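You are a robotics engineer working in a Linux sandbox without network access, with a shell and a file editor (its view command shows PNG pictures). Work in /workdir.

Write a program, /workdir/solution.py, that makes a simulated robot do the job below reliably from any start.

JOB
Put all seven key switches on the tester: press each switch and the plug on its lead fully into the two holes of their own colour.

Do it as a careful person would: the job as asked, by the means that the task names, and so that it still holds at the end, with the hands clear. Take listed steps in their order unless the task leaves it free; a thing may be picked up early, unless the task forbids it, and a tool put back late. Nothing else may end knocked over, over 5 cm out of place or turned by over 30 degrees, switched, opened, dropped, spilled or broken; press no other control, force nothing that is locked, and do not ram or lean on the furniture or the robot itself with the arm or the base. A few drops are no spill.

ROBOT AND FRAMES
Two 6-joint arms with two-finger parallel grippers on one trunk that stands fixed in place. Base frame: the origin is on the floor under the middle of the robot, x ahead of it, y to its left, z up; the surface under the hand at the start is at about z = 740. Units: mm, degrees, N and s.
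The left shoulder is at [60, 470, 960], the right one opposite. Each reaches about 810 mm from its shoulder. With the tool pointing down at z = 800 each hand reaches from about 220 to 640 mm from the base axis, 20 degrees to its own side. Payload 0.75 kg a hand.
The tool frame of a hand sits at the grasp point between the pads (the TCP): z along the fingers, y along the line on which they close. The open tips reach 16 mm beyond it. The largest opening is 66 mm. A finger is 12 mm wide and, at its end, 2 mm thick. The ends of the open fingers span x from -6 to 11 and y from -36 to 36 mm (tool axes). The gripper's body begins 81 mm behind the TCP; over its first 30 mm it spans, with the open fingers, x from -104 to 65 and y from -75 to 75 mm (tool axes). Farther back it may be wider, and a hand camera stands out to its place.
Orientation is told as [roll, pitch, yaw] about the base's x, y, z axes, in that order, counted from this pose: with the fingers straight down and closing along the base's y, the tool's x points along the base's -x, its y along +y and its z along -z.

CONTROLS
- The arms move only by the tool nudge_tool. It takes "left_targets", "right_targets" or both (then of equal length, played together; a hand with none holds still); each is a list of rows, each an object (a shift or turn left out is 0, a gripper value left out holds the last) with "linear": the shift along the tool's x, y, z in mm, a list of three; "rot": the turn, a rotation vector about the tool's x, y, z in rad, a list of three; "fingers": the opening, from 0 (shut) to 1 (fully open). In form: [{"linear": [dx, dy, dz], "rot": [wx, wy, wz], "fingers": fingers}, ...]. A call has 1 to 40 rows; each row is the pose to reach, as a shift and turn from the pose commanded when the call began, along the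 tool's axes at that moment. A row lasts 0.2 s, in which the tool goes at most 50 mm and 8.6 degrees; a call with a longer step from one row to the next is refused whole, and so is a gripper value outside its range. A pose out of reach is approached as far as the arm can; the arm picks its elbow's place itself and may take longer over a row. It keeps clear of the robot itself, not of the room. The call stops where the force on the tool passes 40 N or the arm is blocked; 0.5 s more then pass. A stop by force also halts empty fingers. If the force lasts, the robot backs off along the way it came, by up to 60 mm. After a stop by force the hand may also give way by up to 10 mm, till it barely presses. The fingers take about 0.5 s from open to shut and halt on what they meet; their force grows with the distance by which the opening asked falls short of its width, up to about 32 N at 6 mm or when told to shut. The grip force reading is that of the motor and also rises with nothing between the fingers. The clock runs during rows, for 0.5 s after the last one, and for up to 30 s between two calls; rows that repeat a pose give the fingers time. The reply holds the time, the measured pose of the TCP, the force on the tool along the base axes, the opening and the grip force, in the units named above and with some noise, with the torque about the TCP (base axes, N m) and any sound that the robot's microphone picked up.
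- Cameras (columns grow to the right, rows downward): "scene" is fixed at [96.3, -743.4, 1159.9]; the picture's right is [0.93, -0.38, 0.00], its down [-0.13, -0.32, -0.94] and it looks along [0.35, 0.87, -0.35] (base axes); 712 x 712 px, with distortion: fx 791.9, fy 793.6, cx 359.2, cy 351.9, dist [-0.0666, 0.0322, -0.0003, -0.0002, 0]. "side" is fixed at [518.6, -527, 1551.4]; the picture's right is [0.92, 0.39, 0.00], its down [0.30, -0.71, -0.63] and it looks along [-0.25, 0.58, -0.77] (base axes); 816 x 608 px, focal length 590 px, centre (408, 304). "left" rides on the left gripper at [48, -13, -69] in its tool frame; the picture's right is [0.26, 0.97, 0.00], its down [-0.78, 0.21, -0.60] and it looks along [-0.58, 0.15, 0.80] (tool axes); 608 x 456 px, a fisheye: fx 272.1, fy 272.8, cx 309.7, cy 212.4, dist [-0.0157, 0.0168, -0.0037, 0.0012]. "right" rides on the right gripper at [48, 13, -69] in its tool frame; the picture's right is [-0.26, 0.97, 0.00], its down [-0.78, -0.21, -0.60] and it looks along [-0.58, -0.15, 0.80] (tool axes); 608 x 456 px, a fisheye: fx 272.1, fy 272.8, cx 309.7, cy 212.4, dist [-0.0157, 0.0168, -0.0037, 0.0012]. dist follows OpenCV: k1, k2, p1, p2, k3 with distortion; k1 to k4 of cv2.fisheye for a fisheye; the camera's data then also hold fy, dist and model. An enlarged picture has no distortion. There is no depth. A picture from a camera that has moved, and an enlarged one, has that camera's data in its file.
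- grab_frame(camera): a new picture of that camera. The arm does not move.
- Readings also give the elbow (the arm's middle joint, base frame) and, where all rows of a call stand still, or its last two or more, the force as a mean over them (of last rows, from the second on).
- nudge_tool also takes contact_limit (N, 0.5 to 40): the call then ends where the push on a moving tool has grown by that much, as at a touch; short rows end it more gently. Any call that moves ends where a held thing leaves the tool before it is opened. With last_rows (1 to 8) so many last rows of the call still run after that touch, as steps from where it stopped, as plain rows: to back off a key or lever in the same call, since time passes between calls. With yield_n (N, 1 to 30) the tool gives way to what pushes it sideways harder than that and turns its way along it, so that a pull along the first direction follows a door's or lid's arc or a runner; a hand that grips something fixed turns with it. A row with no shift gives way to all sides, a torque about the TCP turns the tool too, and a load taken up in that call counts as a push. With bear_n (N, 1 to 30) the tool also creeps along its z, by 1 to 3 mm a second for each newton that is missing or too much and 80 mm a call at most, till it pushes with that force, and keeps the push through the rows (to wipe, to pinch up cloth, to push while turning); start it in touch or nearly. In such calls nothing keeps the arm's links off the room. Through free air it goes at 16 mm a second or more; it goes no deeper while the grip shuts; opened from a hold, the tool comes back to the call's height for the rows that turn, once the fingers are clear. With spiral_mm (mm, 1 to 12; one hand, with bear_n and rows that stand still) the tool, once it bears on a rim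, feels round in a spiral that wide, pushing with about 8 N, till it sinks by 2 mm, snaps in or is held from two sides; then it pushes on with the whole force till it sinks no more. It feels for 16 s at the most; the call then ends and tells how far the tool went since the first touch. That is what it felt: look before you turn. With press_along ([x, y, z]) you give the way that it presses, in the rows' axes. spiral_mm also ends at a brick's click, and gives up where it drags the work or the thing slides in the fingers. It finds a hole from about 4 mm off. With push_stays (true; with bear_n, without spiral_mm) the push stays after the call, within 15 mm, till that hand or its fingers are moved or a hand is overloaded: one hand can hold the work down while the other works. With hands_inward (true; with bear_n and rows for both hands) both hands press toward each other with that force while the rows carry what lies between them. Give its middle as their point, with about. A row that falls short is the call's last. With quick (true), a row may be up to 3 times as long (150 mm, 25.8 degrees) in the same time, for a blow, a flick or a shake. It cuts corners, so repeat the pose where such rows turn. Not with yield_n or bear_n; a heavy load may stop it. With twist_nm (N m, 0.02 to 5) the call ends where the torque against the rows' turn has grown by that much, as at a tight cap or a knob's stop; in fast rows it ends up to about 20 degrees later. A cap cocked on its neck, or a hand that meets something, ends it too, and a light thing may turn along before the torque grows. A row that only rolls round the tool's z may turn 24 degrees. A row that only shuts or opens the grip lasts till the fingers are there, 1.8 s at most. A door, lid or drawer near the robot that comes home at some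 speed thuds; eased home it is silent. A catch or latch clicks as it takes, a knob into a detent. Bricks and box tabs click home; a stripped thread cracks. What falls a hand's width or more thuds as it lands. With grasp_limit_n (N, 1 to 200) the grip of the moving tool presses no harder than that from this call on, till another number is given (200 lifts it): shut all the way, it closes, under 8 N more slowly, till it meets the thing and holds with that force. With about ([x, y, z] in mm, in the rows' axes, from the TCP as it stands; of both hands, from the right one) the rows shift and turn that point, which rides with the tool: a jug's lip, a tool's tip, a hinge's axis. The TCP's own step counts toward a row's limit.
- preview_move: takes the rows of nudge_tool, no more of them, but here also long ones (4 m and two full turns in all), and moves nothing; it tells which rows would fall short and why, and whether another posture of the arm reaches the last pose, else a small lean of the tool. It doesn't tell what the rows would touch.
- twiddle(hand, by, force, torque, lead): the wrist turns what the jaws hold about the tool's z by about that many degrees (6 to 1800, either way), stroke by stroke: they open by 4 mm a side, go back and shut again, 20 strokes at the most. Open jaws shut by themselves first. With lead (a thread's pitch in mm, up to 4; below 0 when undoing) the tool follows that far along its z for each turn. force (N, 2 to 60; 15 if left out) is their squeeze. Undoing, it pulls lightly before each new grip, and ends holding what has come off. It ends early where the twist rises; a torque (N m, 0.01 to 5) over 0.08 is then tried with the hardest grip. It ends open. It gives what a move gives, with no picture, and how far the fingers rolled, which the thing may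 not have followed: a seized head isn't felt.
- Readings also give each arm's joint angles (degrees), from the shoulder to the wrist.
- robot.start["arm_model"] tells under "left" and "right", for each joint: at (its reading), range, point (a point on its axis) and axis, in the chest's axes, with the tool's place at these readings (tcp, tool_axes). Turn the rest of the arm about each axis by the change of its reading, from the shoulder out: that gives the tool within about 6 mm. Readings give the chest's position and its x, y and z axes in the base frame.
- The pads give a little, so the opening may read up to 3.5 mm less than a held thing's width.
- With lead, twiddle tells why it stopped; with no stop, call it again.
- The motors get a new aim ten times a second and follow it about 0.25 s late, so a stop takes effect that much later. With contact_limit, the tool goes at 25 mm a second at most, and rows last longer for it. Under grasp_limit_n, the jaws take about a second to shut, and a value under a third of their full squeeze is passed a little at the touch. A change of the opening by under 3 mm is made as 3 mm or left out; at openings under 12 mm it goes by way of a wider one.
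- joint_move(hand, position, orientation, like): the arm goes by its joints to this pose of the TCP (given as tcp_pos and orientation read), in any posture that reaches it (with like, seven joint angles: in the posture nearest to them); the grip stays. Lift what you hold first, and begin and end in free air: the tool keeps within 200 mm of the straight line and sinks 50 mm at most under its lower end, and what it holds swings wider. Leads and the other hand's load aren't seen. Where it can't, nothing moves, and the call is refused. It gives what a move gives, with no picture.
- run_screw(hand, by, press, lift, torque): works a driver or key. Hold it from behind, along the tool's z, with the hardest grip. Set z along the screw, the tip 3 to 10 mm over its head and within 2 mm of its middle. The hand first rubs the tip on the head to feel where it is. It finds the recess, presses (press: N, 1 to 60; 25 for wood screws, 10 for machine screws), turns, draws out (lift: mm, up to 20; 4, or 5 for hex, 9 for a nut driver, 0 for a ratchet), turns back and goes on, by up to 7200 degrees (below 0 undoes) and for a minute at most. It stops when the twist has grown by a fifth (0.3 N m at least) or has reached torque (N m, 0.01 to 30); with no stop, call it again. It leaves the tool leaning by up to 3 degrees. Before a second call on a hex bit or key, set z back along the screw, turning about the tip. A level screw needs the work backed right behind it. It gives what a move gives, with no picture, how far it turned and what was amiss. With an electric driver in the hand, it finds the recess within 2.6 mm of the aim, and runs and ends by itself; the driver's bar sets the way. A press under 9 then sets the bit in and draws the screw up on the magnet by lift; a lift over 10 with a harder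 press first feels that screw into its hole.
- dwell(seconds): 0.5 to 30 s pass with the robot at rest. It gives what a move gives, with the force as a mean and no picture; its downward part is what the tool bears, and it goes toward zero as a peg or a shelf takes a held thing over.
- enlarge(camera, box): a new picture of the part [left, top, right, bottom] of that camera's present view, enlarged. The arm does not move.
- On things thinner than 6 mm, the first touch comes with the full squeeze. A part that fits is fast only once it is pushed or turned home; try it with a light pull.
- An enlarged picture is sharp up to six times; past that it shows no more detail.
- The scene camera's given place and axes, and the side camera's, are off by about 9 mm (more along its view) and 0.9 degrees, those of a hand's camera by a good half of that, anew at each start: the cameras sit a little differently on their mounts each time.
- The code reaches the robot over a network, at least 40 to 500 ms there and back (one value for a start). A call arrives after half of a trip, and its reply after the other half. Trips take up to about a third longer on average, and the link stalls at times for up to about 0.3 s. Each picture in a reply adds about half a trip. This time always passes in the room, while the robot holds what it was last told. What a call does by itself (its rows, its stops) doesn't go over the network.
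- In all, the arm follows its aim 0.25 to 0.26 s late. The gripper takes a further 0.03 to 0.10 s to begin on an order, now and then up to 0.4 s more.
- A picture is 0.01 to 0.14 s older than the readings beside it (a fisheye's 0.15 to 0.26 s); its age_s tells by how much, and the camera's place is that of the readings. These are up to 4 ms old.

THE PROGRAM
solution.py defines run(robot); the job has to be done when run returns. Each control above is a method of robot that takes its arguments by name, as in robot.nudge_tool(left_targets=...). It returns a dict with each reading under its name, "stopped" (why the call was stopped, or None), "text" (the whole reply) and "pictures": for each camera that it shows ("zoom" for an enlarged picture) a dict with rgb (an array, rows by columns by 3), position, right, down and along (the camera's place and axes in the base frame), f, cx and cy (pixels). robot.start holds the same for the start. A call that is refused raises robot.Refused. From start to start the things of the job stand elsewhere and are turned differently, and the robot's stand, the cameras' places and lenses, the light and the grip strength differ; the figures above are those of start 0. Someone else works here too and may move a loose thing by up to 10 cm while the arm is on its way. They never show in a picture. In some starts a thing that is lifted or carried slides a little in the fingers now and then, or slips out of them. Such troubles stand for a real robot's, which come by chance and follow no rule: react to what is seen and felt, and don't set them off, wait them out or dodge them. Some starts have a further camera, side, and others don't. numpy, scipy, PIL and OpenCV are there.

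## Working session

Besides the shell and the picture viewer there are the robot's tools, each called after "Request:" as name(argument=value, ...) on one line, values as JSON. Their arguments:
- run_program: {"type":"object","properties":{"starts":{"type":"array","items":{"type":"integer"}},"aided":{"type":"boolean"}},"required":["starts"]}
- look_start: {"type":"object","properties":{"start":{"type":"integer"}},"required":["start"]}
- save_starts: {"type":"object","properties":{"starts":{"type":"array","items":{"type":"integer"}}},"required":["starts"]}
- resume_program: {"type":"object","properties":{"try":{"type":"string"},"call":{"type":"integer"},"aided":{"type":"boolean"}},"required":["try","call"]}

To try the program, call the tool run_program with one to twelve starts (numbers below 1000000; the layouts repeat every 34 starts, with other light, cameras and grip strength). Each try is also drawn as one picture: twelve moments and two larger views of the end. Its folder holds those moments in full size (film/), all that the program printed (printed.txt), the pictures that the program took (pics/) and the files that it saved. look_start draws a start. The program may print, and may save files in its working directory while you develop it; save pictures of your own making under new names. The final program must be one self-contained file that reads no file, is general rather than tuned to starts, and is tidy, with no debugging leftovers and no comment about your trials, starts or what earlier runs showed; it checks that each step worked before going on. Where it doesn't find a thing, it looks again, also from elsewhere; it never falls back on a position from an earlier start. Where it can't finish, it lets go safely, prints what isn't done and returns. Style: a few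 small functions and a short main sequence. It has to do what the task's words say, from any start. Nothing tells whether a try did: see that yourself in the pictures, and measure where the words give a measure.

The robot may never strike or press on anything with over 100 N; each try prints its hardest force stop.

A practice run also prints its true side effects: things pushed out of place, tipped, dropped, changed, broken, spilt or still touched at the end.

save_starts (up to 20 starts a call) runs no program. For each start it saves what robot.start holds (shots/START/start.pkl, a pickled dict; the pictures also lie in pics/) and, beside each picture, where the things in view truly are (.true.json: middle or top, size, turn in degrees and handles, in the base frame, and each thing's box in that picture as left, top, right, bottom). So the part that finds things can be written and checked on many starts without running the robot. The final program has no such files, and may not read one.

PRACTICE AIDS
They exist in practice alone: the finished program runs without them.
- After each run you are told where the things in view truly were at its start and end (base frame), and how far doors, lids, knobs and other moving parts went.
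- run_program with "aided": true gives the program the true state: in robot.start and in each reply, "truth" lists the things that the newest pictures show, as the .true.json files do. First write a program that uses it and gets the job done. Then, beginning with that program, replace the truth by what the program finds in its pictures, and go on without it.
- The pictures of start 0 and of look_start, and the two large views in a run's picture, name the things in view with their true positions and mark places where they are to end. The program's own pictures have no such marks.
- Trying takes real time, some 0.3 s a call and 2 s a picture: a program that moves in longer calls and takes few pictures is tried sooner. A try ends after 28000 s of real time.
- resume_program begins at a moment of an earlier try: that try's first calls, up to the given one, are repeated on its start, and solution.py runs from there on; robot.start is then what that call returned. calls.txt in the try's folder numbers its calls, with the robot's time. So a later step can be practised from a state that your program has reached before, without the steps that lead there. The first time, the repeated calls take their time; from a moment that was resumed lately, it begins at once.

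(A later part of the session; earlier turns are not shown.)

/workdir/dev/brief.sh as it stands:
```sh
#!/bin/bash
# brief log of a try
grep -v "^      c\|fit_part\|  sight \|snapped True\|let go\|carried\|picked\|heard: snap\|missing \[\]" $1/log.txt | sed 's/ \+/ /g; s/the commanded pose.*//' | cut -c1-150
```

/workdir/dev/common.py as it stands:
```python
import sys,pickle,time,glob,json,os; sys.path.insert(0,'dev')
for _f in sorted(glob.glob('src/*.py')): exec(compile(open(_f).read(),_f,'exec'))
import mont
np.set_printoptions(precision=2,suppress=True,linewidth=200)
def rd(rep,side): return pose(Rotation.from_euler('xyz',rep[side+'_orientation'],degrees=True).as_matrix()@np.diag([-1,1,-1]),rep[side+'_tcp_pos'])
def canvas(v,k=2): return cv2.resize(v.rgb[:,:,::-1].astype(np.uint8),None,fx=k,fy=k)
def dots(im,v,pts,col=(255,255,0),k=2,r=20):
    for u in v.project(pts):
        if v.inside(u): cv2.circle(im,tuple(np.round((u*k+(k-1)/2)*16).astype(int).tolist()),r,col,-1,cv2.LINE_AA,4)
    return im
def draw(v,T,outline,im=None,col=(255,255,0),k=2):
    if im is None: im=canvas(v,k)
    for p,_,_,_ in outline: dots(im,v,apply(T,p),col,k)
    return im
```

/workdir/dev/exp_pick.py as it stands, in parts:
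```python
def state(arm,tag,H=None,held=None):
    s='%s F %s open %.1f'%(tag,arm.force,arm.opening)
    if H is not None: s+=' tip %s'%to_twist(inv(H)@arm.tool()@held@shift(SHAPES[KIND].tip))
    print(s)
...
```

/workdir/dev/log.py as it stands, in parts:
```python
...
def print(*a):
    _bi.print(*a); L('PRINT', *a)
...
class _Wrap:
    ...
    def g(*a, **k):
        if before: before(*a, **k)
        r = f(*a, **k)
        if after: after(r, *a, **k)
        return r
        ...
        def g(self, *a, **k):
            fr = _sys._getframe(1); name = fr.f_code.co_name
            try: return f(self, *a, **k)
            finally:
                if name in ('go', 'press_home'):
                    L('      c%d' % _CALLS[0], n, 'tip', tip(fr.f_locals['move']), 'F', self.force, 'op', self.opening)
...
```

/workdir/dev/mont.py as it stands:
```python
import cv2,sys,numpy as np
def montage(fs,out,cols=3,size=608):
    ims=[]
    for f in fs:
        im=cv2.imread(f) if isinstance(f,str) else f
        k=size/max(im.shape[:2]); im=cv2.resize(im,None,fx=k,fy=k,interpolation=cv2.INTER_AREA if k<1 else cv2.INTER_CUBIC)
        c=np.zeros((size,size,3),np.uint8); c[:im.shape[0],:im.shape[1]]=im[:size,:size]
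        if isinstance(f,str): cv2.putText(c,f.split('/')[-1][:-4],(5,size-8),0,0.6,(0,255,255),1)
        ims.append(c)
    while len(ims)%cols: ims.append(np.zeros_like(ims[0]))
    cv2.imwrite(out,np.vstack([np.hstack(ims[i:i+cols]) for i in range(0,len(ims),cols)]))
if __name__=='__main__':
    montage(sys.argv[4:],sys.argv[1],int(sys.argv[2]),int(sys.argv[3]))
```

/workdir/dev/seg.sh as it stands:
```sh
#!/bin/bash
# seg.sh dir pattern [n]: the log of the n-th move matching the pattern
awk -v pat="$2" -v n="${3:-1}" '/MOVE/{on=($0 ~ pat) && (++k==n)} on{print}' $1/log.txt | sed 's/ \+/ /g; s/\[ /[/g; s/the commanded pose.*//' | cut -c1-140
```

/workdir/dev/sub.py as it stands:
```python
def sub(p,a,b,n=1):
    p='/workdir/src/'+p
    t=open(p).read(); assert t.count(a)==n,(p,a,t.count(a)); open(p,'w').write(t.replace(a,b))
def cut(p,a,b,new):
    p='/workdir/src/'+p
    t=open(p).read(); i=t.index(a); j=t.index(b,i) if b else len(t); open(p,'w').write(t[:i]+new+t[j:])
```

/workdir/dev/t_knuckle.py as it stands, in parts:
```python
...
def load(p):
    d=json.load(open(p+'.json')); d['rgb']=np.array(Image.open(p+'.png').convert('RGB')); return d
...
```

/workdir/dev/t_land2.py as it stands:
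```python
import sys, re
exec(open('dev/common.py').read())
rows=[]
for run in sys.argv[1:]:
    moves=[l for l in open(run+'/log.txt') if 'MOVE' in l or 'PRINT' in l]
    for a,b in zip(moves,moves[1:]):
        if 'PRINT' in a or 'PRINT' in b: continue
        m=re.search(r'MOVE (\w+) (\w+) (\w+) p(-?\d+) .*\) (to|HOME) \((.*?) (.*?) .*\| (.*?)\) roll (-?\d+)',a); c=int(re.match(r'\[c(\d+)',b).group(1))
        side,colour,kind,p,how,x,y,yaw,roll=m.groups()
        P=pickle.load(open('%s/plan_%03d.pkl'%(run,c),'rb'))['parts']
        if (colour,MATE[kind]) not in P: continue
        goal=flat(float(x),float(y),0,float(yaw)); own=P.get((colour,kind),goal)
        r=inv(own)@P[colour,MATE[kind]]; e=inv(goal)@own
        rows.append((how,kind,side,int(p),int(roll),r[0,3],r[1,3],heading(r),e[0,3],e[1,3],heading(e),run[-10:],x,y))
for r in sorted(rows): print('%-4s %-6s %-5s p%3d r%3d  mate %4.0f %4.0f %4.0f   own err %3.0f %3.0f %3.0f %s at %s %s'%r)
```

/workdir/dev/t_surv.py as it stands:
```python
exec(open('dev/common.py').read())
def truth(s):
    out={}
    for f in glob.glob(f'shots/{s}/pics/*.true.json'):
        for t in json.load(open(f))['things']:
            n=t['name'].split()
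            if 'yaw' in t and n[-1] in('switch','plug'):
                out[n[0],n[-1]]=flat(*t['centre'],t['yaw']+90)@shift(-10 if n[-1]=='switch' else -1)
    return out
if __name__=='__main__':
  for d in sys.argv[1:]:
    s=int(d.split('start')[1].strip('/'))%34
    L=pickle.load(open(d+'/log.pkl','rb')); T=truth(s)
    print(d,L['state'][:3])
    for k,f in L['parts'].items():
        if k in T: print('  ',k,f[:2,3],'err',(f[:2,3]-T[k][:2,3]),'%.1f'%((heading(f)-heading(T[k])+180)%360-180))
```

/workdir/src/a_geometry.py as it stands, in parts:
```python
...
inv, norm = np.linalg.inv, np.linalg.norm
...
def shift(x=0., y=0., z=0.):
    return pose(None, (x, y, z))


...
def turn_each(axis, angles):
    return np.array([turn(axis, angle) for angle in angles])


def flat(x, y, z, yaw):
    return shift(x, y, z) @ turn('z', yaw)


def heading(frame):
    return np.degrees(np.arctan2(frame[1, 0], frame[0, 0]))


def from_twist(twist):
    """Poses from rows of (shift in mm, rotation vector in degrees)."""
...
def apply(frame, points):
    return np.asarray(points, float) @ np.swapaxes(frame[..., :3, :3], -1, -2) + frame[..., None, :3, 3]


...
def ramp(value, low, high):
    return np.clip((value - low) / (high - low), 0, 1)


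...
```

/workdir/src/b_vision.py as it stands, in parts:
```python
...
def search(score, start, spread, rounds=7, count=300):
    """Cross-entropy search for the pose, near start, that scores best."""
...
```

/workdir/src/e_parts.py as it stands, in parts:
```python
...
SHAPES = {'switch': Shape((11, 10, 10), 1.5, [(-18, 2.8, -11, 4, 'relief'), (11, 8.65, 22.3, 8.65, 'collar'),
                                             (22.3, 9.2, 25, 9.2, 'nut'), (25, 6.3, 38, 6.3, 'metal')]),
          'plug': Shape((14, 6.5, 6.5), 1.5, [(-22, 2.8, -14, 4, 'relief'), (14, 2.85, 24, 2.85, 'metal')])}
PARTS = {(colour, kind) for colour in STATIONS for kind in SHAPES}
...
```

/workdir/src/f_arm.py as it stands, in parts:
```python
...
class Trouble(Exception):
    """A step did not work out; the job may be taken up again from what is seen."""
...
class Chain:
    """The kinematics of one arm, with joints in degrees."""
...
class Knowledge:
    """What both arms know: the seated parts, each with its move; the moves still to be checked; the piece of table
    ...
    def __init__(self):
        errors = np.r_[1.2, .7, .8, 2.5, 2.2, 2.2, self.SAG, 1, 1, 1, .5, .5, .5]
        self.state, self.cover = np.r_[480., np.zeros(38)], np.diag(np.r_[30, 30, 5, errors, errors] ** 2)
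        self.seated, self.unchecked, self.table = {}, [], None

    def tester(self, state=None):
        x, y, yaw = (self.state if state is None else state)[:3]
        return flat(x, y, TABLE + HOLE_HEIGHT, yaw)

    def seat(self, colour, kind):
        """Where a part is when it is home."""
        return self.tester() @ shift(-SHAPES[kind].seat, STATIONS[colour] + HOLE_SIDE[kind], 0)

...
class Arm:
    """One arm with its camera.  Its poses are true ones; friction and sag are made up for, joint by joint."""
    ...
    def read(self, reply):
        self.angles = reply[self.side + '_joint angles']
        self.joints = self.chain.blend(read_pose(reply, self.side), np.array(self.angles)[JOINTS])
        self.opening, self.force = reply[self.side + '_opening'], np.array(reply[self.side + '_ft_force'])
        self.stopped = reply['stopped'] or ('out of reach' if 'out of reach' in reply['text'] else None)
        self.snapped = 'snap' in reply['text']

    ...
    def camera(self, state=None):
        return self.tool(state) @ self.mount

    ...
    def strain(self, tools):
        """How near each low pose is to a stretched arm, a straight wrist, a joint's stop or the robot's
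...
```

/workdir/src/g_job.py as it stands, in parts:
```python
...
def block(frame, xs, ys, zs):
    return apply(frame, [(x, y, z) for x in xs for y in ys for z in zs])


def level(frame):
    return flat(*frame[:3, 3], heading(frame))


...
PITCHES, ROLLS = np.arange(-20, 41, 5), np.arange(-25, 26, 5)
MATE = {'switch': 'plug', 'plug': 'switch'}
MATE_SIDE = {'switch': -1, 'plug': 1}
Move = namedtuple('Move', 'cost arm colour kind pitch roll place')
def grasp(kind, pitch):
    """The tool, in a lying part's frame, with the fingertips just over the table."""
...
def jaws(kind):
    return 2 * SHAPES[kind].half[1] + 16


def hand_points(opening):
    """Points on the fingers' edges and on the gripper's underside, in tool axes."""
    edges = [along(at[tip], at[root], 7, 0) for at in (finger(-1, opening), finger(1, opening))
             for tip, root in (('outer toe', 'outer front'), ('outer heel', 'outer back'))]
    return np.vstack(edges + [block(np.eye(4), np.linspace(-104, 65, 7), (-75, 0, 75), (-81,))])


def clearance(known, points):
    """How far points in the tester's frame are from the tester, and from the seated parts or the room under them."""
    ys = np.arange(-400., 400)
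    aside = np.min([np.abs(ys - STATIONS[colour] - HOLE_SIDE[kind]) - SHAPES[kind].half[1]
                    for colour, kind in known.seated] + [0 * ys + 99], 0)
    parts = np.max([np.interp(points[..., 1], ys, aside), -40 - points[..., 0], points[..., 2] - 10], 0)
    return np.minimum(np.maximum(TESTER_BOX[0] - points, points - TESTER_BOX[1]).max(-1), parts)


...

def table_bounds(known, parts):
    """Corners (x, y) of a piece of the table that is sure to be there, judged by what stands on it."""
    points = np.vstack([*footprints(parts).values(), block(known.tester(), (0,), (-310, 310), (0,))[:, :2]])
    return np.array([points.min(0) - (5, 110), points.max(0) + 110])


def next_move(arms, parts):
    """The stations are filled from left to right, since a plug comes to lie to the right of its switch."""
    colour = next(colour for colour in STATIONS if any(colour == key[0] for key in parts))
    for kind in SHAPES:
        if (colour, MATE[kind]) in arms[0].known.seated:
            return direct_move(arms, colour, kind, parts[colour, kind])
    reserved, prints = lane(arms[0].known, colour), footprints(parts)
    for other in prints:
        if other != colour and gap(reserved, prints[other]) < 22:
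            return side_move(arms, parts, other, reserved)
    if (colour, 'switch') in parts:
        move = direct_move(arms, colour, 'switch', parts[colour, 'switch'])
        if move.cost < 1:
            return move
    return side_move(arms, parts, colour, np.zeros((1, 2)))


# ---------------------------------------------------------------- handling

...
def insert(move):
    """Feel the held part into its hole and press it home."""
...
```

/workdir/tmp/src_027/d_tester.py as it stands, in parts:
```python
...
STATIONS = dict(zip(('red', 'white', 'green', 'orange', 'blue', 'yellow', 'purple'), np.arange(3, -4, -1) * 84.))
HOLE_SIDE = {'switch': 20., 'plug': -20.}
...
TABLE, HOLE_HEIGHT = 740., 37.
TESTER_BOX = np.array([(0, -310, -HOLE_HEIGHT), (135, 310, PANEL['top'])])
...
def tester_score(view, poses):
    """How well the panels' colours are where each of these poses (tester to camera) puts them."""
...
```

```bash
cd /workdir; cat dev/t_plan.py; bash dev/seg.sh runs/028_start13 "purple switch" 4 | head -8;  bash dev/brief.sh runs/028_start13 | grep "MOVE.*purple" | cut -c1-120 | awk 'NR<7 || NR>16'; echo; grep -n -B22 -A12 "PRINT the right arm" runs/028_start14/log.txt | sed 's/ \+/ /g' | cut -c1-130
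```

```text
exec(open('dev/common.py').read())
exec(open('dev/t_surv.py').read().split("if __name__")[0].split('\n',1)[1])
class R: pass
def mkarms(s):
    r=R(); r.start=pickle.load(open(f'shots/{s}/start.pkl','rb')); known=Knowledge()
    return [Arm(r,side,known) for side in('left','right')]
def simulate(arms,parts,verbose=True):
    known=arms[0].known; parts=dict(parts); seated=known.seated=set(); known.table=table_bounds(known,parts); n=0; worst=0; out=[]
    for _ in range(50):
        if not parts: break
        t=time.time()
        try: m=next_move(arms,parts)
        except Trouble as e: out.append('TROUBLE '+str(e)); break
        f=parts[m.colour,m.kind]
        if verbose: print('%5s %6s %6s p%d cost %.2f'%(m.arm.side,m.colour,m.kind,m.pitch,m.cost),'from',f[:2,3].round(),round(heading(f)),'HOME' if m.home else 'to',m.goal[:2,3].round(),round(heading(m.goal)),'%.1fs'%(time.time()-t))
        if m.home:
            worst=max(worst,m.cost)
            seated.add((m.colour,m.kind)); del parts[m.colour,m.kind]
            if m.kind=='switch': parts[m.colour,'plug']=seat(known,m.colour,'switch')@shift(25)@flat(-37,-55,-30.5,-5)
        else:
            n+=1; out.append(m.colour[0]+m.kind[0]+m.arm.side[0])
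            parts[m.colour,m.kind]=m.goal; k=MATE[m.kind]
            g=m.goal@shift(0,52*MATE_SIDE[m.kind]); g[2,3]=TABLE+SHAPES[k].half[2]; parts[m.colour,k]=g
    return n,round(worst,2),len(seated),out
if __name__=='__main__':
  for d in sys.argv[1:]:
    s=int(d.split('start')[1].strip('/'))%34
    L=pickle.load(open(d+'/log.pkl','rb')); arms=mkarms(s); arms[0].known.state=L['state']
    print(d,L['state'][:3],table_bounds(arms[0].known,L['parts']).ravel()); print(simulate(arms,L['parts'],len(sys.argv)<4))
[c628 t1330 f169] MOVE right purple switch p10 cost 0.47 (294 -21 750 | -6) HOME (456 -272 777 | 4) roll 0
 sight f170 agree 0.99 n 164 tool moved [-1.13 0.21 -1.13]
 fit_part f171 agree 0.84 [-2.41 -4.99 4.74 45.05 20.65 8.04]
 fit_part f172 agree 0.90 [0.14 0.11 0.71 0.05 0.37 -0.93]
[c643 t1358 f172] let go
PRINT the purple switch was not gripped
[c658 t1392 f178] survey 2 missing [] tester [463.03 -38.88 4.24]
[c42 t97 f14] MOVE left purple switch p-10 cost 2.05 (324 110 750 | -32) to (291 492 750 | 0) roll 0
[c571 t1202 f154] MOVE left purple switch p0 cost 0.90 (293 491 750 | -4) to (291 -8 750 | 0) roll 0
[c598 t1267 f160] MOVE right purple switch p5 cost 0.13 (294 -20 750 | 6) HOME (456 -272 777 | 4) roll 0
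[c628 t1330 f169] MOVE right purple switch p10 cost 0.47 (294 -21 750 | -6) HOME (456 -272 777 | 4) roll 0
[c658 t1392 f178] MOVE right purple switch p5 cost 0.72 (293 -21 750 | -11) HOME (455 -272 777 | 4) roll 0
[c688 t1456 f187] MOVE left purple switch p15 cost 0.78 (293 -21 750 | -12) to (291 -68 750 | -40) roll 0
[c995 t2126 f276] MOVE left purple switch p-5 cost 4.15 (286 -39 750 | -21) to (291 -8 750 | 0) roll 0
[c1023 t2188 f284] MOVE right purple switch p-15 cost 4.38 (286 -40 750 | -23) to (471 -528 750 | 0) roll 0
[c1051 t2248 f292] MOVE right purple plug p10 cost 4.51 (266 -64 746 | -70) to (491 -568 746 | 0) roll 0
[c1076 t2312 f298] MOVE right purple switch p40 cost 3.07 (451 -525 750 | 33) to (411 -308 750 | -20) roll 0
[c1103 t2374 f304] MOVE right purple switch p5 cost 0.00 (410 -306 750 | -22) HOME (454 -272 777 | 4) roll 0
[c1140 t2450 f314] MOVE right purple plug p10 cost 0.29 (387 -399 746 | -88) HOME (469 -311 777 | 4) roll 0

283- c463 follow tip [ 1.29 0.3 -0.65] F [-1.8 -0.9 -1.9] op 18.8
284- c464 follow tip [ 2.32 0.21 -0.58] F [-0.3 0.4 -1.3] op 18.8
285- c465 follow tip [ 3.73 0.41 -0.68] F [-3.4 -2.2 0.1] op 18.8
286- c466 press tip [ 6.29 0.13 -0.61] F [ 4.5 8.9 -5. ] op 18.8
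287- c467 press tip [ 8.48 0.57 -0.43] F [-19.7 -4.5 2.1] op 18.8
288- c468 press tip [ 9.22 0.46 -0.44] F [-29.4 -5.7 2.9] op 18.8
289- c469 press tip [ 9.44 0.54 -0.48] F [-22.2 1.5 5.9] op 18.8
290- c470 press tip [10.01 0.71 -0.55] F [-27.7 1.5 3. ] op 18.8
291- c471 press tip [10.3 0.7 -0.54] F [-37.1 -2.5 1.8] op 18.8
292- c472 follow tip [-7.37 -0.1 0.51] F [ 4.5 2.5 -1.1] op 18.8
293- c473 follow tip [-12.13 -0.64 3.01] F [ 1.7 0.9 -1.5] op 18.8
294- c474 follow tip [-3.5 -0.58 2.13] F [ 3.5 1.1 -0.5] op 18.8
295- c475 follow tip [ 0.83 -0.87 -0.04] F [ 2.6 1. -0.3] op 18.8
296- c476 follow tip [ 2.37 0.28 -0.46] F [2.6 1.6 1.3] op 18.8
297- c477 follow tip [ 3.81 0.6 -0.56] F [-6.9 -4.7 0.6] op 18.8
298- c478 press tip [6.06 0.32 0.1 ] F [ 5.4 8.7 -5.9] op 18.8
299- c479 press tip [ 8.76 0.4 -0.12] F [-21.2 -4.8 1.8] op 18.8
300- c480 press tip [ 9.28 0.6 -0.44] F [-30.9 -6.9 4. ] op 18.8
301- c481 press tip [ 9.49 0.63 -0.53] F [-29. -2.6 0. ] op 18.8
302- c482 press tip [ 9.78 0.81 -0.37] F [-31.9 0.1 -0.8] op 18.8
303- ~ 483 stopped in row 6 (right hand): the force on the tool passed its limit at 40 N (the readings are from after the stop); t
304- c483 press tip [10.09 0.34 -0.35] F [-1. -2.7 5.6] op 18.8
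305:PRINT the right arm was stopped: stopped in row 6 (right hand): the force on the tool passed its limit at 40 N (the readings a
306-[c491 t1094 f119] let go
307- sight f122 agree 0.97 n 142 tool moved [-0.24 0.52 -0.39]
308- fit_part f122 agree 0.07 [ 4.48 0. 0.02 1.62 0.02 -0.02]
309- fit_part f122 agree 0.39 [-31.9 -0.9 -1.89 -20.05 8.03 -1.33]
310-[c500 t1118 f122] shortfall blue switch 37.90
311-[c507 t1133 f122] let go
312-PRINT the blue switch was not gripped
313- sight f125 agree 1.00 n 123 tool moved [-0.16 0.36 -0.27]
314- fit_part f125 agree 0.05 [ 4.26 -0. 0.02 3.94 0.04 -0.05]
315- fit_part f125 agree 0.43 [-36.48 -0.57 -1.34 -19.34 -11.53 1.42]
316-[c516 t1157 f125] shortfall blue switch 42.48
317-[c523 t1172 f125] let go
```

```bash
cd /workdir; python3 dev/mont.py tmp/m.png 3 500 runs/028_start13/fit_{162,163,171,172}.jpg runs/028_start14/fit_{118,122}.jpg; sed -n 262,283p runs/028_start14/log.txt | sed 's/ \+/ /g' | cut -c1-110; grep -n "shortfall\|MOVE" runs/028_start14/log.txt | sed -n 17,30p | cut -c1-130
```

```text
 c444 follow tip [ 3.65 0.62 -0.33] F [-7.5 -3.5 1. ] op 18.8
 c445 press tip [ 6.32 0.55 -0.11] F [ 2.6 6.5 -1.3] op 18.8
 c446 press tip [ 8.13 0.48 -0.16] F [-19.5 -3.9 2.2] op 18.8
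 c447 press tip [ 8.9 0.72 -0.14] F [-28.3 -4.3 4.1] op 18.8
 c448 press tip [ 9.33 0.72 -0.23] F [-35.4 -7.2 6.2] op 18.8
 c449 follow tip [-7.34 -1. -0.06] F [-2.4 -1.2 -0.5] op 18.8
 c450 follow tip [-13.36 -0.58 1.74] F [-2. -1.7 -1.6] op 18.8
 c451 follow tip [-4.14 -1.17 0.7 ] F [ 2.4 0.8 -1.5] op 18.8
 c452 follow tip [ 1.11 -0.6 0.28] F [-2.4 -1.8 -1.9] op 18.8
 c453 follow tip [ 1.38 0.49 -0. ] F [-5.9 -3.5 -0.5] op 18.8
 c454 follow tip [ 3.58 0.56 -0.39] F [-5.8 -4.4 0.8] op 18.8
 c455 press tip [ 6.17 0.35 -0.29] F [ 2.3 7.2 -3.4] op 18.8
 c456 press tip [ 8.24 0.72 -0.24] F [-21. -4.5 2.8] op 18.8
 c457 press tip [ 8.95 0.48 -0.41] F [-32.4 -9.1 7.1] op 18.8
 c458 follow tip [-8.08 -0.66 -0.37] F [-1.2 -0.5 -1.9] op 18.8
 c459 follow tip [-12.68 0.57 3.04] F [-0.1 -0.8 -1.8] op 18.8
 fit_part f118 agree 0.93 [-0.02 -0.04 -0.17 0.2 0.25 0.02]
 sight f118 agree 0.94 n 50 tool moved [ 0.02 -0.08 0.11]
 c461 follow tip [-4.04 -0.63 0.13] F [ 3.6 2.5 -0.9] op 18.8
 fit_part f119 agree 0.94 [ 0.1 -0.14 -0.32 -0.19 0.05 -0.09]
 sight f119 agree 0.94 n 53 tool moved [-0.2 -0.05 -0.12]
 c463 follow tip [ 1.29 0.3 -0.65] F [-1.8 -0.9 -1.9] op 18.8
186:[c342 t767 f92] MOVE left orange switch p20 cost 0.75 (516 365 750 | -11) HOME (486 -20 777 | 1) roll -20
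209:[c369 t831 f98]   shortfall orange switch -0.19
211:[c378 t851 f102] MOVE right orange plug p40 cost 0.33 (488 -65 746 | 9) HOME (498 -60 777 | 1) roll 10
233:[c403 t899 f108]   shortfall orange plug 0.48
235:[c412 t918 f112] MOVE right blue switch p5 cost 0.13 (431 -331 750 | 28) HOME (488 -104 777 | 1) roll 25
310:[c500 t1118 f122]   shortfall blue switch 37.90
316:[c516 t1157 f125]   shortfall blue switch 42.48
322:[c532 t1196 f128]   shortfall blue switch 43.22
328:[c548 t1235 f131]   shortfall blue switch 39.48
334:[c567 t1280 f134]   shortfall blue switch None
336:[c576 t1300 f138] MOVE right blue switch p25 cost 0.18 (454 -101 750 | 3) HOME (489 -103 777 | 1) roll 5
359:[c603 t1357 f144]   shortfall blue switch -0.20
361:[c612 t1378 f148] MOVE right blue plug p20 cost 0.00 (474 -172 746 | -20) HOME (501 -143 777 | 1) roll 5
383:[c637 t1425 f154]   shortfall blue plug 0.02
```

View /workdir/tmp/m.png

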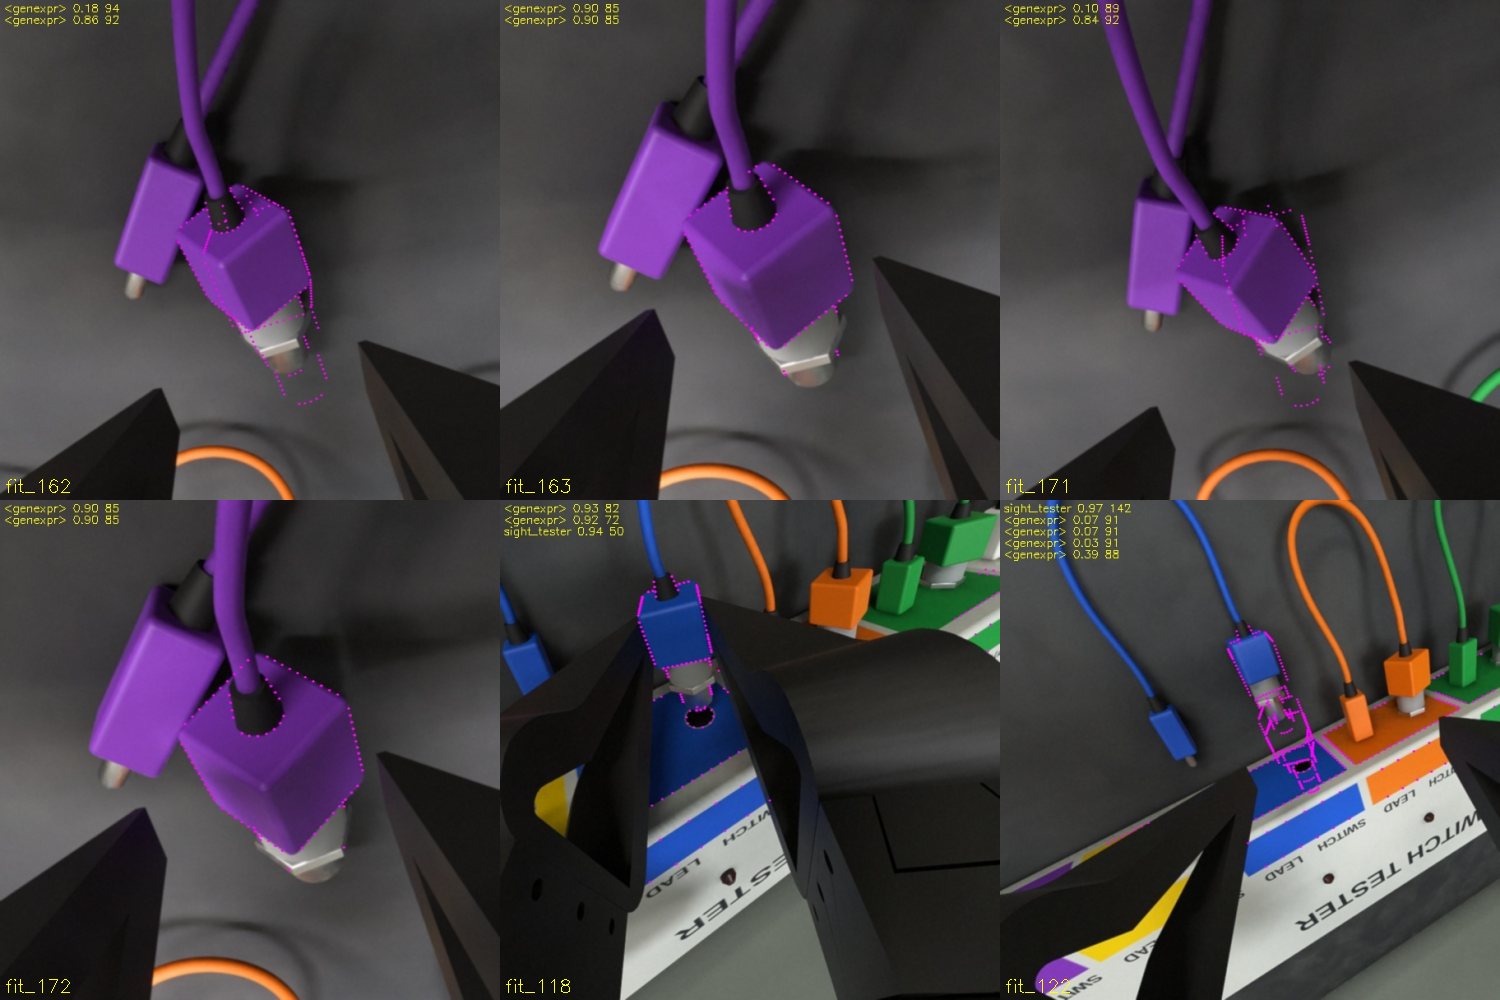

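```bash
cd /workdir; cat > dev/t_press.py <<'EOF'
import sys,re,numpy as np
rows=[]
for run in sys.argv[1:]:
    cur=None
    for l in open(run+'/log.txt'):
        m=re.search(r'MOVE (\w+) (\w+) (\w+) p(-?\d+) .*HOME \((.*?) (.*?) .*roll (-?\d+)',l)
        if m: cur=dict(m=m.groups(),p=[],n=0,run=run[-7:]); rows.append(cur)
        m=re.search(r'c\d+ (follow|press) tip \[(.*?)\] F \[(.*?)\]',l)
        if m and cur:
            t,F=[np.array(g.split(),float) for g in m.groups()[1:]]
            if m.group(1)=='press': cur['p'].append((t,F))
            elif t[0]<-10: cur['n']+=1
for kind in('switch','plug'):
    R=[r for r in rows if r['m'][2]==kind and len(r['p'])>1]
    print(kind,len(R),'attempts',np.bincount([r['n'] for r in R]),'presses',np.bincount([len(r['p']) for r in R]))
    print(' last depth before snap',np.percentile([r['p'][-2][0][0] for r in R],(5,50,95)).round(1),'F',np.percentile([np.linalg.norm(r['p'][-2][1]) for r in R],(5,50,75,95,100)).round(1),'after',np.percentile([r['p'][-1][0][0] for r in R],(5,50,95)).round(1))
    for r in sorted(R,key=lambda r:-max(np.linalg.norm(F) for t,F in r['p']))[:7]:
        print('  ',r['run'],*r['m'],'n',r['n'],' '.join('%.1f/%.0f'%(t[0],np.linalg.norm(F)) for t,F in r['p'][-6:]))
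EOF
python3 dev/t_press.py runs/027_* runs/028_*; python3 dev/t_land2.py runs/028_* | grep -v "start10\|start15" | awk '$1=="to"' | cut -c1-100 | sort -k8,8g | awk '{print}' | sort -t'e' -k1,1 | head -50 | awk '{printf "%s\n", $0}' | sed 's/ \+/ /g' | awk '{ for(i=1;i<=NF;i++) if($i=="mate") y=$(i+2); if (y>-42 || $2=="plug") print}'
```

```text
switch 79 attempts [ 0 58  7 10  1  1  0  2] presses [ 0  0 10 62  5  0  0  0  1  0  0  0  0  0  0  0  0  0  0  0  0  0  1]
 last depth before snap [ 7.9  9.1 10. ] F [14.4 19.5 21.8 24.1 31.9] after [12.3 13.4 14.4]
   start14 right blue switch 5 488 -104 25 n 7 6.1/12 8.8/22 9.3/32 9.5/29 9.8/32 10.1/6
   start15 right green switch 25 384 106 25 n 3 5.1/6 9.3/20 14.2/28
   _start9 right blue switch 35 512 -87 5 n 1 5.0/6 9.3/20 14.1/27
   _start9 right yellow switch 10 515 -171 15 n 1 7.9/20 11.5/17 13.3/27
   _start9 left orange switch 20 509 -3 -20 n 3 7.0/19 9.1/19 4.6/8 6.8/20 9.6/22 13.9/27
   start13 right blue switch 5 442 -106 10 n 1 7.2/14 9.3/26 13.4/24
   _start8 left orange switch 20 490 4 -15 n 1 6.6/9 9.2/24 13.5/26
plug 77 attempts [ 0 67  5  3  1  1] presses [ 0  0 15 62]
 last depth before snap [5.1 6.6 8.7] F [ 9.8 20.4 22.7 24.7 26.6] after [ 9.6 10.9 11.6]
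   _start8 right yellow plug 15 501 -204 5 n 1 5.0/12 6.9/24 10.9/29
   start14 left green plug 25 496 24 -5 n 2 4.5/9 7.3/27 11.5/26
   _start9 left green plug 25 518 42 -5 n 1 4.3/6 6.8/26 11.2/26
   _start8 left green plug 25 500 48 -5 n 1 5.0/6 6.9/26 10.5/24
   start13 left white plug 25 437 105 5 n 1 4.9/9 6.8/25 10.8/25
   start15 left red plug 10 402 233 0 n 1 3.5/18 6.2/19 10.6/25
   _start9 left white plug 25 514 126 0 n 1 4.9/18 6.4/25 10.6/21
to plug left p-10 r 0 mate -8 64 -6 own err 5 -5 17 028_start5 at 281 101
to plug right p 10 r 0 mate -0 65 -7 own err 2 -7 40 28_start13 at 491 -568
to plug right p 20 r 0 mate -37 5 44 own err 1 15 -28 028_start5 at 341 -239
to switch left p 0 r 0 mate -0 -38 13 own err -0 0 -6 28_start11 at 522 521
to switch left p 0 r 0 mate -5 -36 10 own err -1 -1 -3 28_start16 at 303 13
to switch left p 0 r 0 mate -15 -20 -42 own err 3 -12 6 28_start13 at 291 -8
to switch left p -5 r 0 mate -4 -40 10 own err 2 1 -3 28_start18 at 272 18
to switch left p 15 r 0 mate 1 -40 10 own err -2 2 -6 28_start16 at 583 513
to switch left p 30 r 0 mate 4 -39 13 own err 2 0 -5 28_start11 at 322 -79
to switch left p-10 r 0 mate -19 -23 -22 own err 2 -1 -6 28_start13 at 291 492
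```

```bash
cd /workdir; cat > tmp/e.py <<'EOF'
exec(open('/workdir/dev/sub.py').read())
cut('g_job.py', "def clearance(known", "def table_bounds", '''def clearance(points, seated):
    """How far points in the tester's frame are from the tester, and from the seated parts or the room under them."""
    ys = np.arange(-400., 400)
    aside = np.min([np.abs(ys - STATIONS[colour] - HOLE_SIDE[kind]) - SHAPES[kind].half[1]
                    for colour, kind in seated] + [0 * ys + 99], 0)
    parts = np.max([np.interp(points[..., 1], ys, aside), -40 - points[..., 0], points[..., 2] - 10], 0)
    return np.minimum(np.maximum(TESTER_BOX[0] - points, points - TESTER_BOX[1]).max(-1), parts)


def effort(arm, kind, frames, seated=()):
    """How hard it is to hold a part in each of these frames at each pitch; over 1 cannot be done."""
    tools = frames[..., None, :, :] @ np.array([grasp(kind, pitch) for pitch in PITCHES])
    points = apply(inv(arm.known.tester()) @ tools, hand_points(jaws(kind)))
    return np.maximum(arm.strain(tools), (7 - clearance(points, {*seated, *arm.known.seated}).min(-1)) / 6).clip(min=0)


def seating(arm, colour, kind):
    """For each pitch, the effort of holding a part in its seat once those to its left are filled, and the best roll."""
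    frames = arm.known.seat(colour, kind) @ turn_each('x', ROLLS)
    efforts = effort(arm, kind, frames, [key for key in PARTS if STATIONS[key[0]] > STATIONS[colour]]) + 2 * (PITCHES < 5)
    best = (efforts + .012 * np.abs(ROLLS)[:, None]).argmin(0)
    return efforts[best, np.arange(len(PITCHES))], ROLLS[best]


def direct_move(arms, colour, kind, frame):
    """The easiest way to take a part from where it lies to its seat."""
    moves = []
    for arm in arms:
        efforts, rolls = seating(arm, colour, kind)
        costs = np.maximum(efforts, effort(arm, kind, level(frame))) + arm.shunned[colour, kind]
        moves += [Move(cost, arm, colour, kind, pitch, roll, None) for cost, pitch, roll in zip(costs, PITCHES, rolls)]
    return min(moves, key=lambda move: move.cost + .008 * abs(move.pitch - 22) + (move.cost >= 1))


def beside(kind):
    """Where a part's mate comes to lie, in the part's frame."""
    return shift(0, 58 * MATE_SIDE[kind], SHAPES[MATE[kind]].half[2] - SHAPES[kind].half[2])


def footprint(ends):
    """Points (x, y) along a switch, its lead and its plug, given one or both of the ends' poses by kind."""
    kind, first = next(iter(ends.items()))
    second = ends.get(MATE[kind], first @ beside(kind))
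    corners = np.vstack([block(first, (-20, -125), (0,), (0,)), block(second, (-125, -20), (0,), (0,))])
    share = np.linspace(0, 1, 15)[:, None]
    lead = np.hstack([(1 - share) ** 3, 3 * share * (1 - share) ** 2, 3 * share ** 2 * (1 - share), share ** 3]) @ corners
    bodies = [block(frame, np.linspace(-10, SHAPES[name].tip, 5), (0,), (0,))
              for name, frame in ((kind, first), (MATE[kind], second))]
    return np.vstack([lead, *bodies])[:, :2]


def footprints(parts):
    return {colour: footprint({kind: frame for (c, kind), frame in parts.items() if c == colour})
            for colour in STATIONS if any(colour == key[0] for key in parts)}


def lane(known, colour):
    """Points (x, y) over the piece of table on which a station's plug and lead come to lie."""
    return block(known.seat(colour, 'switch'), np.linspace(-110, 20, 10), np.linspace(-85, 0, 7), (0,))[:, :2]


def gap(points, others):
    """For each set of points, how near it comes to the others."""
    return cKDTree(others).query(points, distance_upper_bound=80)[0].min(-1).clip(max=80)


''')
cut('g_job.py', "def next_move", "# ---------------------------------------------------------------- handling", '''class Places:
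    """The poses in which a switch can be laid on the table with its lead and plug, and what each is good for."""

    CLEAR, EASY, NEVER = 26, .88, 9

    def __init__(self, arms, parts):
        self.arms, self.parts, self.prints, known = arms, parts, footprints(parts), arms[0].known
        frames = from_twist([(x, y, TABLE + SHAPES['switch'].half[2], 0, 0, yaw) for yaw in range(-40, 41, 20)
                             for x in np.arange(known.table[0, 0] + 60, 620, 20) for y in np.arange(*known.table[:, 1], 20)])
        points = apply(frames, np.pad(footprint({'switch': np.eye(4)}), ((0, 0), (0, 1))))
        local, points = apply(inv(known.tester()), points), points[..., :2]
        taken = np.vstack([(0, 0), *footprints({key: known.seat(*key) for key in known.seated}).values()])
        fits = ((points > known.table[0]) & (points < known.table[1])).all((1, 2)) & (gap(points, taken) > self.CLEAR)
        fits &= ((local[..., 0] < -25) | (np.abs(local[..., 1]) > 350)).all(1) & (local[..., 0] < 90).all(1)
        self.points, self.frames = points[fits], {'switch': frames[fits], 'plug': frames[fits] @ beside('switch')}
        self.efforts = {kind: np.array([effort(arm, kind, self.frames[kind]) for arm in arms]) for kind in SHAPES}

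    def shifts(self, colour, reserved):
        """How many more shifts a switch needs before it can be seated: from each place, and from where it lies."""
        frame = self.parts.get((colour, 'switch'), np.eye(4))
        here = [[effort(arm, 'switch', level(frame)) < 1] for arm in self.arms]
        easy = np.concatenate([self.efforts['switch'] < self.EASY, here], 1)
        free = np.append(gap(self.points, reserved) > self.CLEAR, False)
        able = np.array([seating(arm, colour, 'switch')[0] < .97 for arm in self.arms])
        counts = np.full(len(free), self.NEVER)
        for count in range(4):
            counts[(easy & able[:, None]).any((0, 2)) & (counts > count)] = count
            able = easy[:, free & (counts == count)].any(1)
        return counts[:-1], counts[-1]

    def costs(self, colour, reserved, advance):
        """What speaks against laying a set in each place."""
        known, points = self.arms[0].known, self.points
        lanes = [lane(known, other) for other in self.prints if STATIONS[other] > STATIONS[colour]]
        gaps = np.array([gap(points, self.prints[other]) for other in self.prints if other != colour] + [gap(points, reserved)])
        shifts, now = self.shifts(colour, np.vstack([reserved, *lanes[:not advance]]))
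        costs = 1.5 * shifts + 20 * advance * (shifts >= now) + 3 * (gaps[:-1] < self.CLEAR).sum(0) + 100 * (gaps[-1] < self.CLEAR)
        costs += .6 * ramp(-gaps.min(0), -55, -self.CLEAR) + .3 * np.abs(self.frames['switch'][:, 1, 0])
        costs += .4 * np.min([np.maximum(efforts, seating(arm, colour, 'switch')[0]).min(1)
                              for arm, efforts in zip(self.arms, self.efforts['switch'])], 0).clip(max=1)
        if lanes:
            costs += (gap(points, np.vstack(lanes)) < self.CLEAR) + .6 * ramp(-np.abs(points[..., 1]).min(1), -140, -70)
        return costs + sum(3 * (norm(self.frames['switch'][:, :2, 3] - spot, axis=1) < 30) for spot in known.tried[colour])

    def move(self, colour, reserved, advance=False, depth=0):
        """The best way to lay a set down off the reserved points, or first to shift a set that is in the way."""
        costs, options = self.costs(colour, reserved, advance), []
        for kind in [kind for kind in SHAPES if (colour, kind) in self.parts]:
            for arm, efforts in zip(self.arms, self.efforts[kind]):
                hard = np.maximum(efforts, effort(arm, kind, level(self.parts[colour, kind])))
                total = costs[:, None] + np.where(hard > 1, 100 * hard, .5 * hard) + .004 * np.abs(PITCHES - 20)
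                total += 5 * arm.shunned[colour, kind] + 7 * (kind == 'plug')
                spot, pitch = np.unravel_index(total.argmin(), total.shape)
                options.append((Move(total.min(), arm, colour, kind, PITCHES[pitch], 0, self.frames[kind][spot]), spot))
        move, spot = min(options, key=lambda option: option[0].cost)
        if move.cost > 150:
            raise Trouble(f'there is no way to shift the {colour} set')
        for other, points in self.prints.items():
            if other != colour and depth < 3 and gap(self.points[spot], points) < self.CLEAR:
                return self.move(other, np.vstack([reserved, self.points[spot]]), False, depth + 1)
        move.arm.known.tried[colour].append(self.frames['switch'][spot, :2, 3])
        return move


def next_move(arms, parts):
    """The stations are filled from left to right, since a plug comes to lie to the right of its switch.
    A set that has to change hands does so before the last place that both hands reach is covered."""
    known, (colour, *others), nowhere = arms[0].known, footprints(parts), np.zeros((1, 2))
    for kind in SHAPES:
        if (colour, MATE[kind]) in known.seated:
            return direct_move(arms, colour, kind, parts[colour, kind])
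    places, reserved = Places(arms, parts), lane(known, colour)
    for other in others:
        if places.shifts(other, nowhere)[1] < places.shifts(other, reserved)[1] == Places.NEVER:
            return places.move(other, nowhere, True)
    for other in others:
        if gap(reserved, places.prints[other]) < 20:
            return places.move(other, reserved)
    move = direct_move(arms, colour, 'switch', parts[colour, 'switch']) if (colour, 'switch') in parts else None
    return move if move and move.cost < 1 else places.move(colour, nowhere, True)


''')
sub('f_arm.py', "self.seated, self.unchecked, self.table = {}, [], None", "self.seated, self.unchecked, self.tried, self.table = {}, [], defaultdict(list), None")
EOF
python3 tmp/e.py; cat dev/t_test.py | head -30
```

```text
import sys,pickle,time; sys.path.insert(0,'dev')
exec(''.join(open(f'src/{n}.py').read() for n in('a_geometry','b_vision','c_fingers','d_tester')))
import mont
np.set_printoptions(precision=2,suppress=True,linewidth=200)
def reading(rep,side): return pose(Rotation.from_euler('xyz',rep[side+'_orientation'],degrees=True).as_matrix()@np.diag([-1,1,-1]),rep[side+'_tcp_pos'])
def draw(v,T,outline):
    im=cv2.resize(v.rgb[:,:,::-1].astype(np.uint8),None,fx=2,fy=2)
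    for p,_,_,_ in outline:
        for u in v.project(apply(T,p)):
            if v.inside(u): cv2.circle(im,tuple(np.round((u*2+.5)*16).astype(int).tolist()),20,(255,255,0),-1,cv2.LINE_AA,4)
    return im
out=[];ims=[]
for s in (0,4,8,17,23,31):
    start,log=pickle.load(open(f'runs/008_start{s}/log.pkl','rb'))
    for side in('right','left'):
        v=View(start['pictures'][side]);nom=inv(reading(start,side))@v.given
        mount,_=fit_fingers(v,nom,66)
        P=[l for l in log if 'pic' in l and l['side']==side]
        W=None
        for i in (2,1,3,4,5,6,7,8):
            l=P[i];v=View(l['pic']);t=time.time();tool=v.given@inv(nom);cam=tool@mount
            if W is None:
                G=np.array([flat(x,y,775,a) for x in np.arange(380,620,8) for y in np.arange(-200,200,10) for a in np.arange(-12,13,3)])
                W=G[np.argmax(tester_score(v,inv(cam)@G))]
            T0=inv(cam)@W; piv=pose(None,inv(W)[:3]@tool[:,3])
            T,sc=search(lambda p:tester_score(v,p@inv(piv)),T0@piv,(8,8,8,2,2,2));T=T@inv(piv)
            ol=tester_outline(v)
            T,a=refine(v,T,T,(20,20,20,5,5,5),lambda _:ol,(8,5,3,3))
            W=cam@T
            print(s,side,i,'%.2f %.2f'%(sc,a),to_twist(W),'%.1fs'%(time.time()-t))
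```

```bash
cd /workdir; python3 - <<'EOF'
exec(open('/workdir/dev/sub.py').read())
sub('g_job.py', "self.shifts(colour, np.vstack([reserved, *lanes[:not advance]]))", "self.shifts(colour, reserved)")
EOF
cat > dev/mk_layouts.py <<'EOF'
exec(open('dev/common.py').read())
exec(open('dev/t_surv.py').read().split("if __name__")[0].split('\n',1)[1])
class R: pass
out = {}; rng = np.random.default_rng(1)
grid = np.array([(x, y, yaw) for x in range(340, 660, 6) for y in range(-260, 260, 8) for yaw in range(-12, 13, 2)])
poses = shift(z=TABLE + HOLE_HEIGHT) @ from_twist(np.insert(grid, [2, 2, 2], 0, axis=1))
for s in range(34):
    r = R(); r.start = pickle.load(open(f'shots/{s}/start.pkl', 'rb')); known = Knowledge(); arms = [Arm(r, side, known) for side in ('left', 'right')]
    for a in arms: a.robot = None
    runs = sorted(glob.glob(f'runs/02[678]_start{s}/plan_01[0-9].pkl'))
    sc = sum(tester_score(a.lens, inv(a.camera()) @ poses) for a in arms); est = grid[sc.argmax()]
    if runs:
        P = pickle.load(open(runs[-1], 'rb')); parts, st = P['parts'], P['state'][:3]
    else:
        parts, st = truth(s), est.astype(float); known.state[:3] = st
        things = {t['name']: t for f in glob.glob(f'shots/{s}/pics/*.true.json') for t in json.load(open(f))['things']}
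        for colour in STATIONS:
            if (colour, 'switch') in parts and (colour, 'plug') in parts: continue
            ys = {'yellow': things.get('yellow switch lead', {'centre': [0, 20]})['centre'][1] + 26}
            y0 = ys.get(colour, (ys['yellow'] + parts.get(('orange', 'switch'), shift(y=280))[1, 3]) / 2)
            best = None
            for _ in range(30):
                x = rng.uniform(275, 480); f = flat(x, y0 + rng.normal(0, 15), 750, rng.uniform(-35, 35))
                cand = {'switch': f, 'plug': f @ shift(8, -52, -3.5)}; pts = footprint(cand)
                if apply(inv(known.tester()), np.pad(pts, ((0, 0), (0, 1))))[:, 0].max() > -25: continue
                g = min(gap(pts, np.vstack([p for c, p in footprints(parts).items() if c != colour])), 25)
                if best is None or g > best[0]: best = g, cand
            parts.update({(colour, k): v for k, v in best[1].items()})
    for a in arms: a.lens = None
    out[s] = arms, parts, st
    print(s, st.round(), est if runs else '', end='; ')
pickle.dump({s: ([dict(a.__dict__, chain=a.chain.__dict__, known=None) for a in arms], parts, st) for s, (arms, parts, st) in out.items()}, open('tmp/layouts.pkl', 'wb'))
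EOF
python3 dev/mk_layouts.py; cat > dev/t_plan.py <<'EOF'
exec(open('dev/common.py').read())
LAY = pickle.load(open('tmp/layouts.pkl', 'rb'))
def setup(s):
    ds, parts, st = LAY[s]; known = Knowledge(); known.state[:3] = st; arms = []
    for d in ds:
        a = Arm.__new__(Arm); a.__dict__.update(d); a.chain = Chain.__new__(Chain); a.chain.__dict__.update(d['chain']); a.known = known; a.shunned = defaultdict(float); arms.append(a)
    return arms, dict(parts)
def simulate(arms, parts, rng, verbose):
    known = arms[0].known; known.table = table_bounds(known, parts); out = []; worst = 0
    for _ in range(40):
        if not parts: break
        t = time.time()
        try: m = next_move(arms, {k: f @ flat(*rng.normal(0, 1, 2), 0, rng.normal(0, 2)) for k, f in parts.items()})
        except Trouble as e: out.append('TROUBLE ' + str(e)); break
        f = parts[m.colour, m.kind]
        if verbose: print('%5s %6s %6s p%d cost %.2f' % (m.arm.side, m.colour, m.kind, m.pitch, m.cost), 'from', f[:2, 3].round(), round(heading(f)), 'HOME r%d' % m.roll if m.place is None else ('to', m.place[:2, 3].round(), round(heading(m.place))), '%.1fs' % (time.time() - t))
        if m.place is None:
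            worst = max(worst, m.cost); known.seated[m.colour, m.kind] = m; del parts[m.colour, m.kind]
            if m.kind == 'switch': parts[m.colour, 'plug'] = known.seat(m.colour, 'switch') @ flat(rng.normal(-14, 7), rng.normal(-62, 6), -30.5, rng.normal(-15, 10)); out.append(m.colour[0].upper())
        else:
            out.append(m.colour[0] + ('!' if m.kind == 'plug' else '') + m.arm.side[0])
            parts[m.colour, m.kind] = m.place @ flat(*rng.normal(0, 2, 2), 0, rng.normal(-5, 4))
            parts[m.colour, MATE[m.kind]] = m.place @ beside(m.kind) @ flat(*rng.normal(0, 6, 2), 0, rng.normal(0, 8))
    return len(known.seated), round(worst, 2), ' '.join(out)
if __name__ == '__main__':
    seed = int(sys.argv[1]); ids = eval(sys.argv[2])
    for s in ids:
        arms, parts = setup(s); rng = np.random.default_rng(seed * 100 + s); t = time.time()
        if seed: arms[0].known.state[:3] += rng.normal(0, 1, 3) * [3, 10, 1]
        print(s, arms[0].known.state[:3].round(), *simulate(arms, parts, rng, len(ids) == 1), '%.0fs' % (time.time() - t), flush=True)
EOF
export OMP_NUM_THREADS=1 OPENBLAS_NUM_THREADS=1; echo; (python3 dev/t_plan.py 0 "range(0,34,2)" > tmp/p0.txt 2>&1 & python3 dev/t_plan.py 0 "range(1,34,2)" > tmp/p1.txt 2>&1; wait); sort -n tmp/p0.txt tmp/p1.txt
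```

```text
                      ~~~~^^^^^^^^^^^^^^^^^^^^^^^^^
                      ~~~~^^^^^^^^^^^^^^^^^^^^^^^^^
    LAY = pickle.load(open('tmp/layouts.pkl', 'rb'))
    LAY = pickle.load(open('tmp/layouts.pkl', 'rb'))
  File "/workdir/dev/t_plan.py", line 2, in <module>
  File "/workdir/dev/t_plan.py", line 2, in <module>
FileNotFoundError: [Errno 2] No such file or directory: 'tmp/layouts.pkl'
FileNotFoundError: [Errno 2] No such file or directory: 'tmp/layouts.pkl'
Traceback (most recent call last):
Traceback (most recent call last):Traceback (most recent call last):
  File "/workdir/dev/mk_layouts.py", line 11, in <module>
    sc = sum(tester_score(a.lens, inv(a.camera()) @ poses) for a in arms); est = grid[sc.argmax()]
  File "/workdir/dev/mk_layouts.py", line 11, in <genexpr>
    sc = sum(tester_score(a.lens, inv(a.camera()) @ poses) for a in arms); est = grid[sc.argmax()]
             ~~~~~~~~~~~~^^^^^^^^^^^^^^^^^^^^^^^^^^^^^^^^^
  File "src/d_tester.py", line 56, in tester_score
    seen = sample(view.tint(colour), view.project(apply(poses, np.vstack([on, off]) + [0, y, 0])))
  File "src/b_vision.py", line 62, in sample
    return cv2.remap(image, grid, None, cv2.INTER_LINEAR).reshape(pixels.shape[:-1] + image.shape[2:])
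           ~~~~~~~~~^^^^^^^^^^^^^^^^^^^^^^^^^^^^^^^^^^^^^
cv2.error: OpenCV(4.12.0) /io/opencv/modules/imgproc/src/imgwarp.cpp:1713: error: (-215:Assertion failed) dst.cols < SHRT_MAX && dst.rows < SHRT_MAX && src.cols < SHRT_MAX && src.rows < SHRT_MAX in function 'remap'
```

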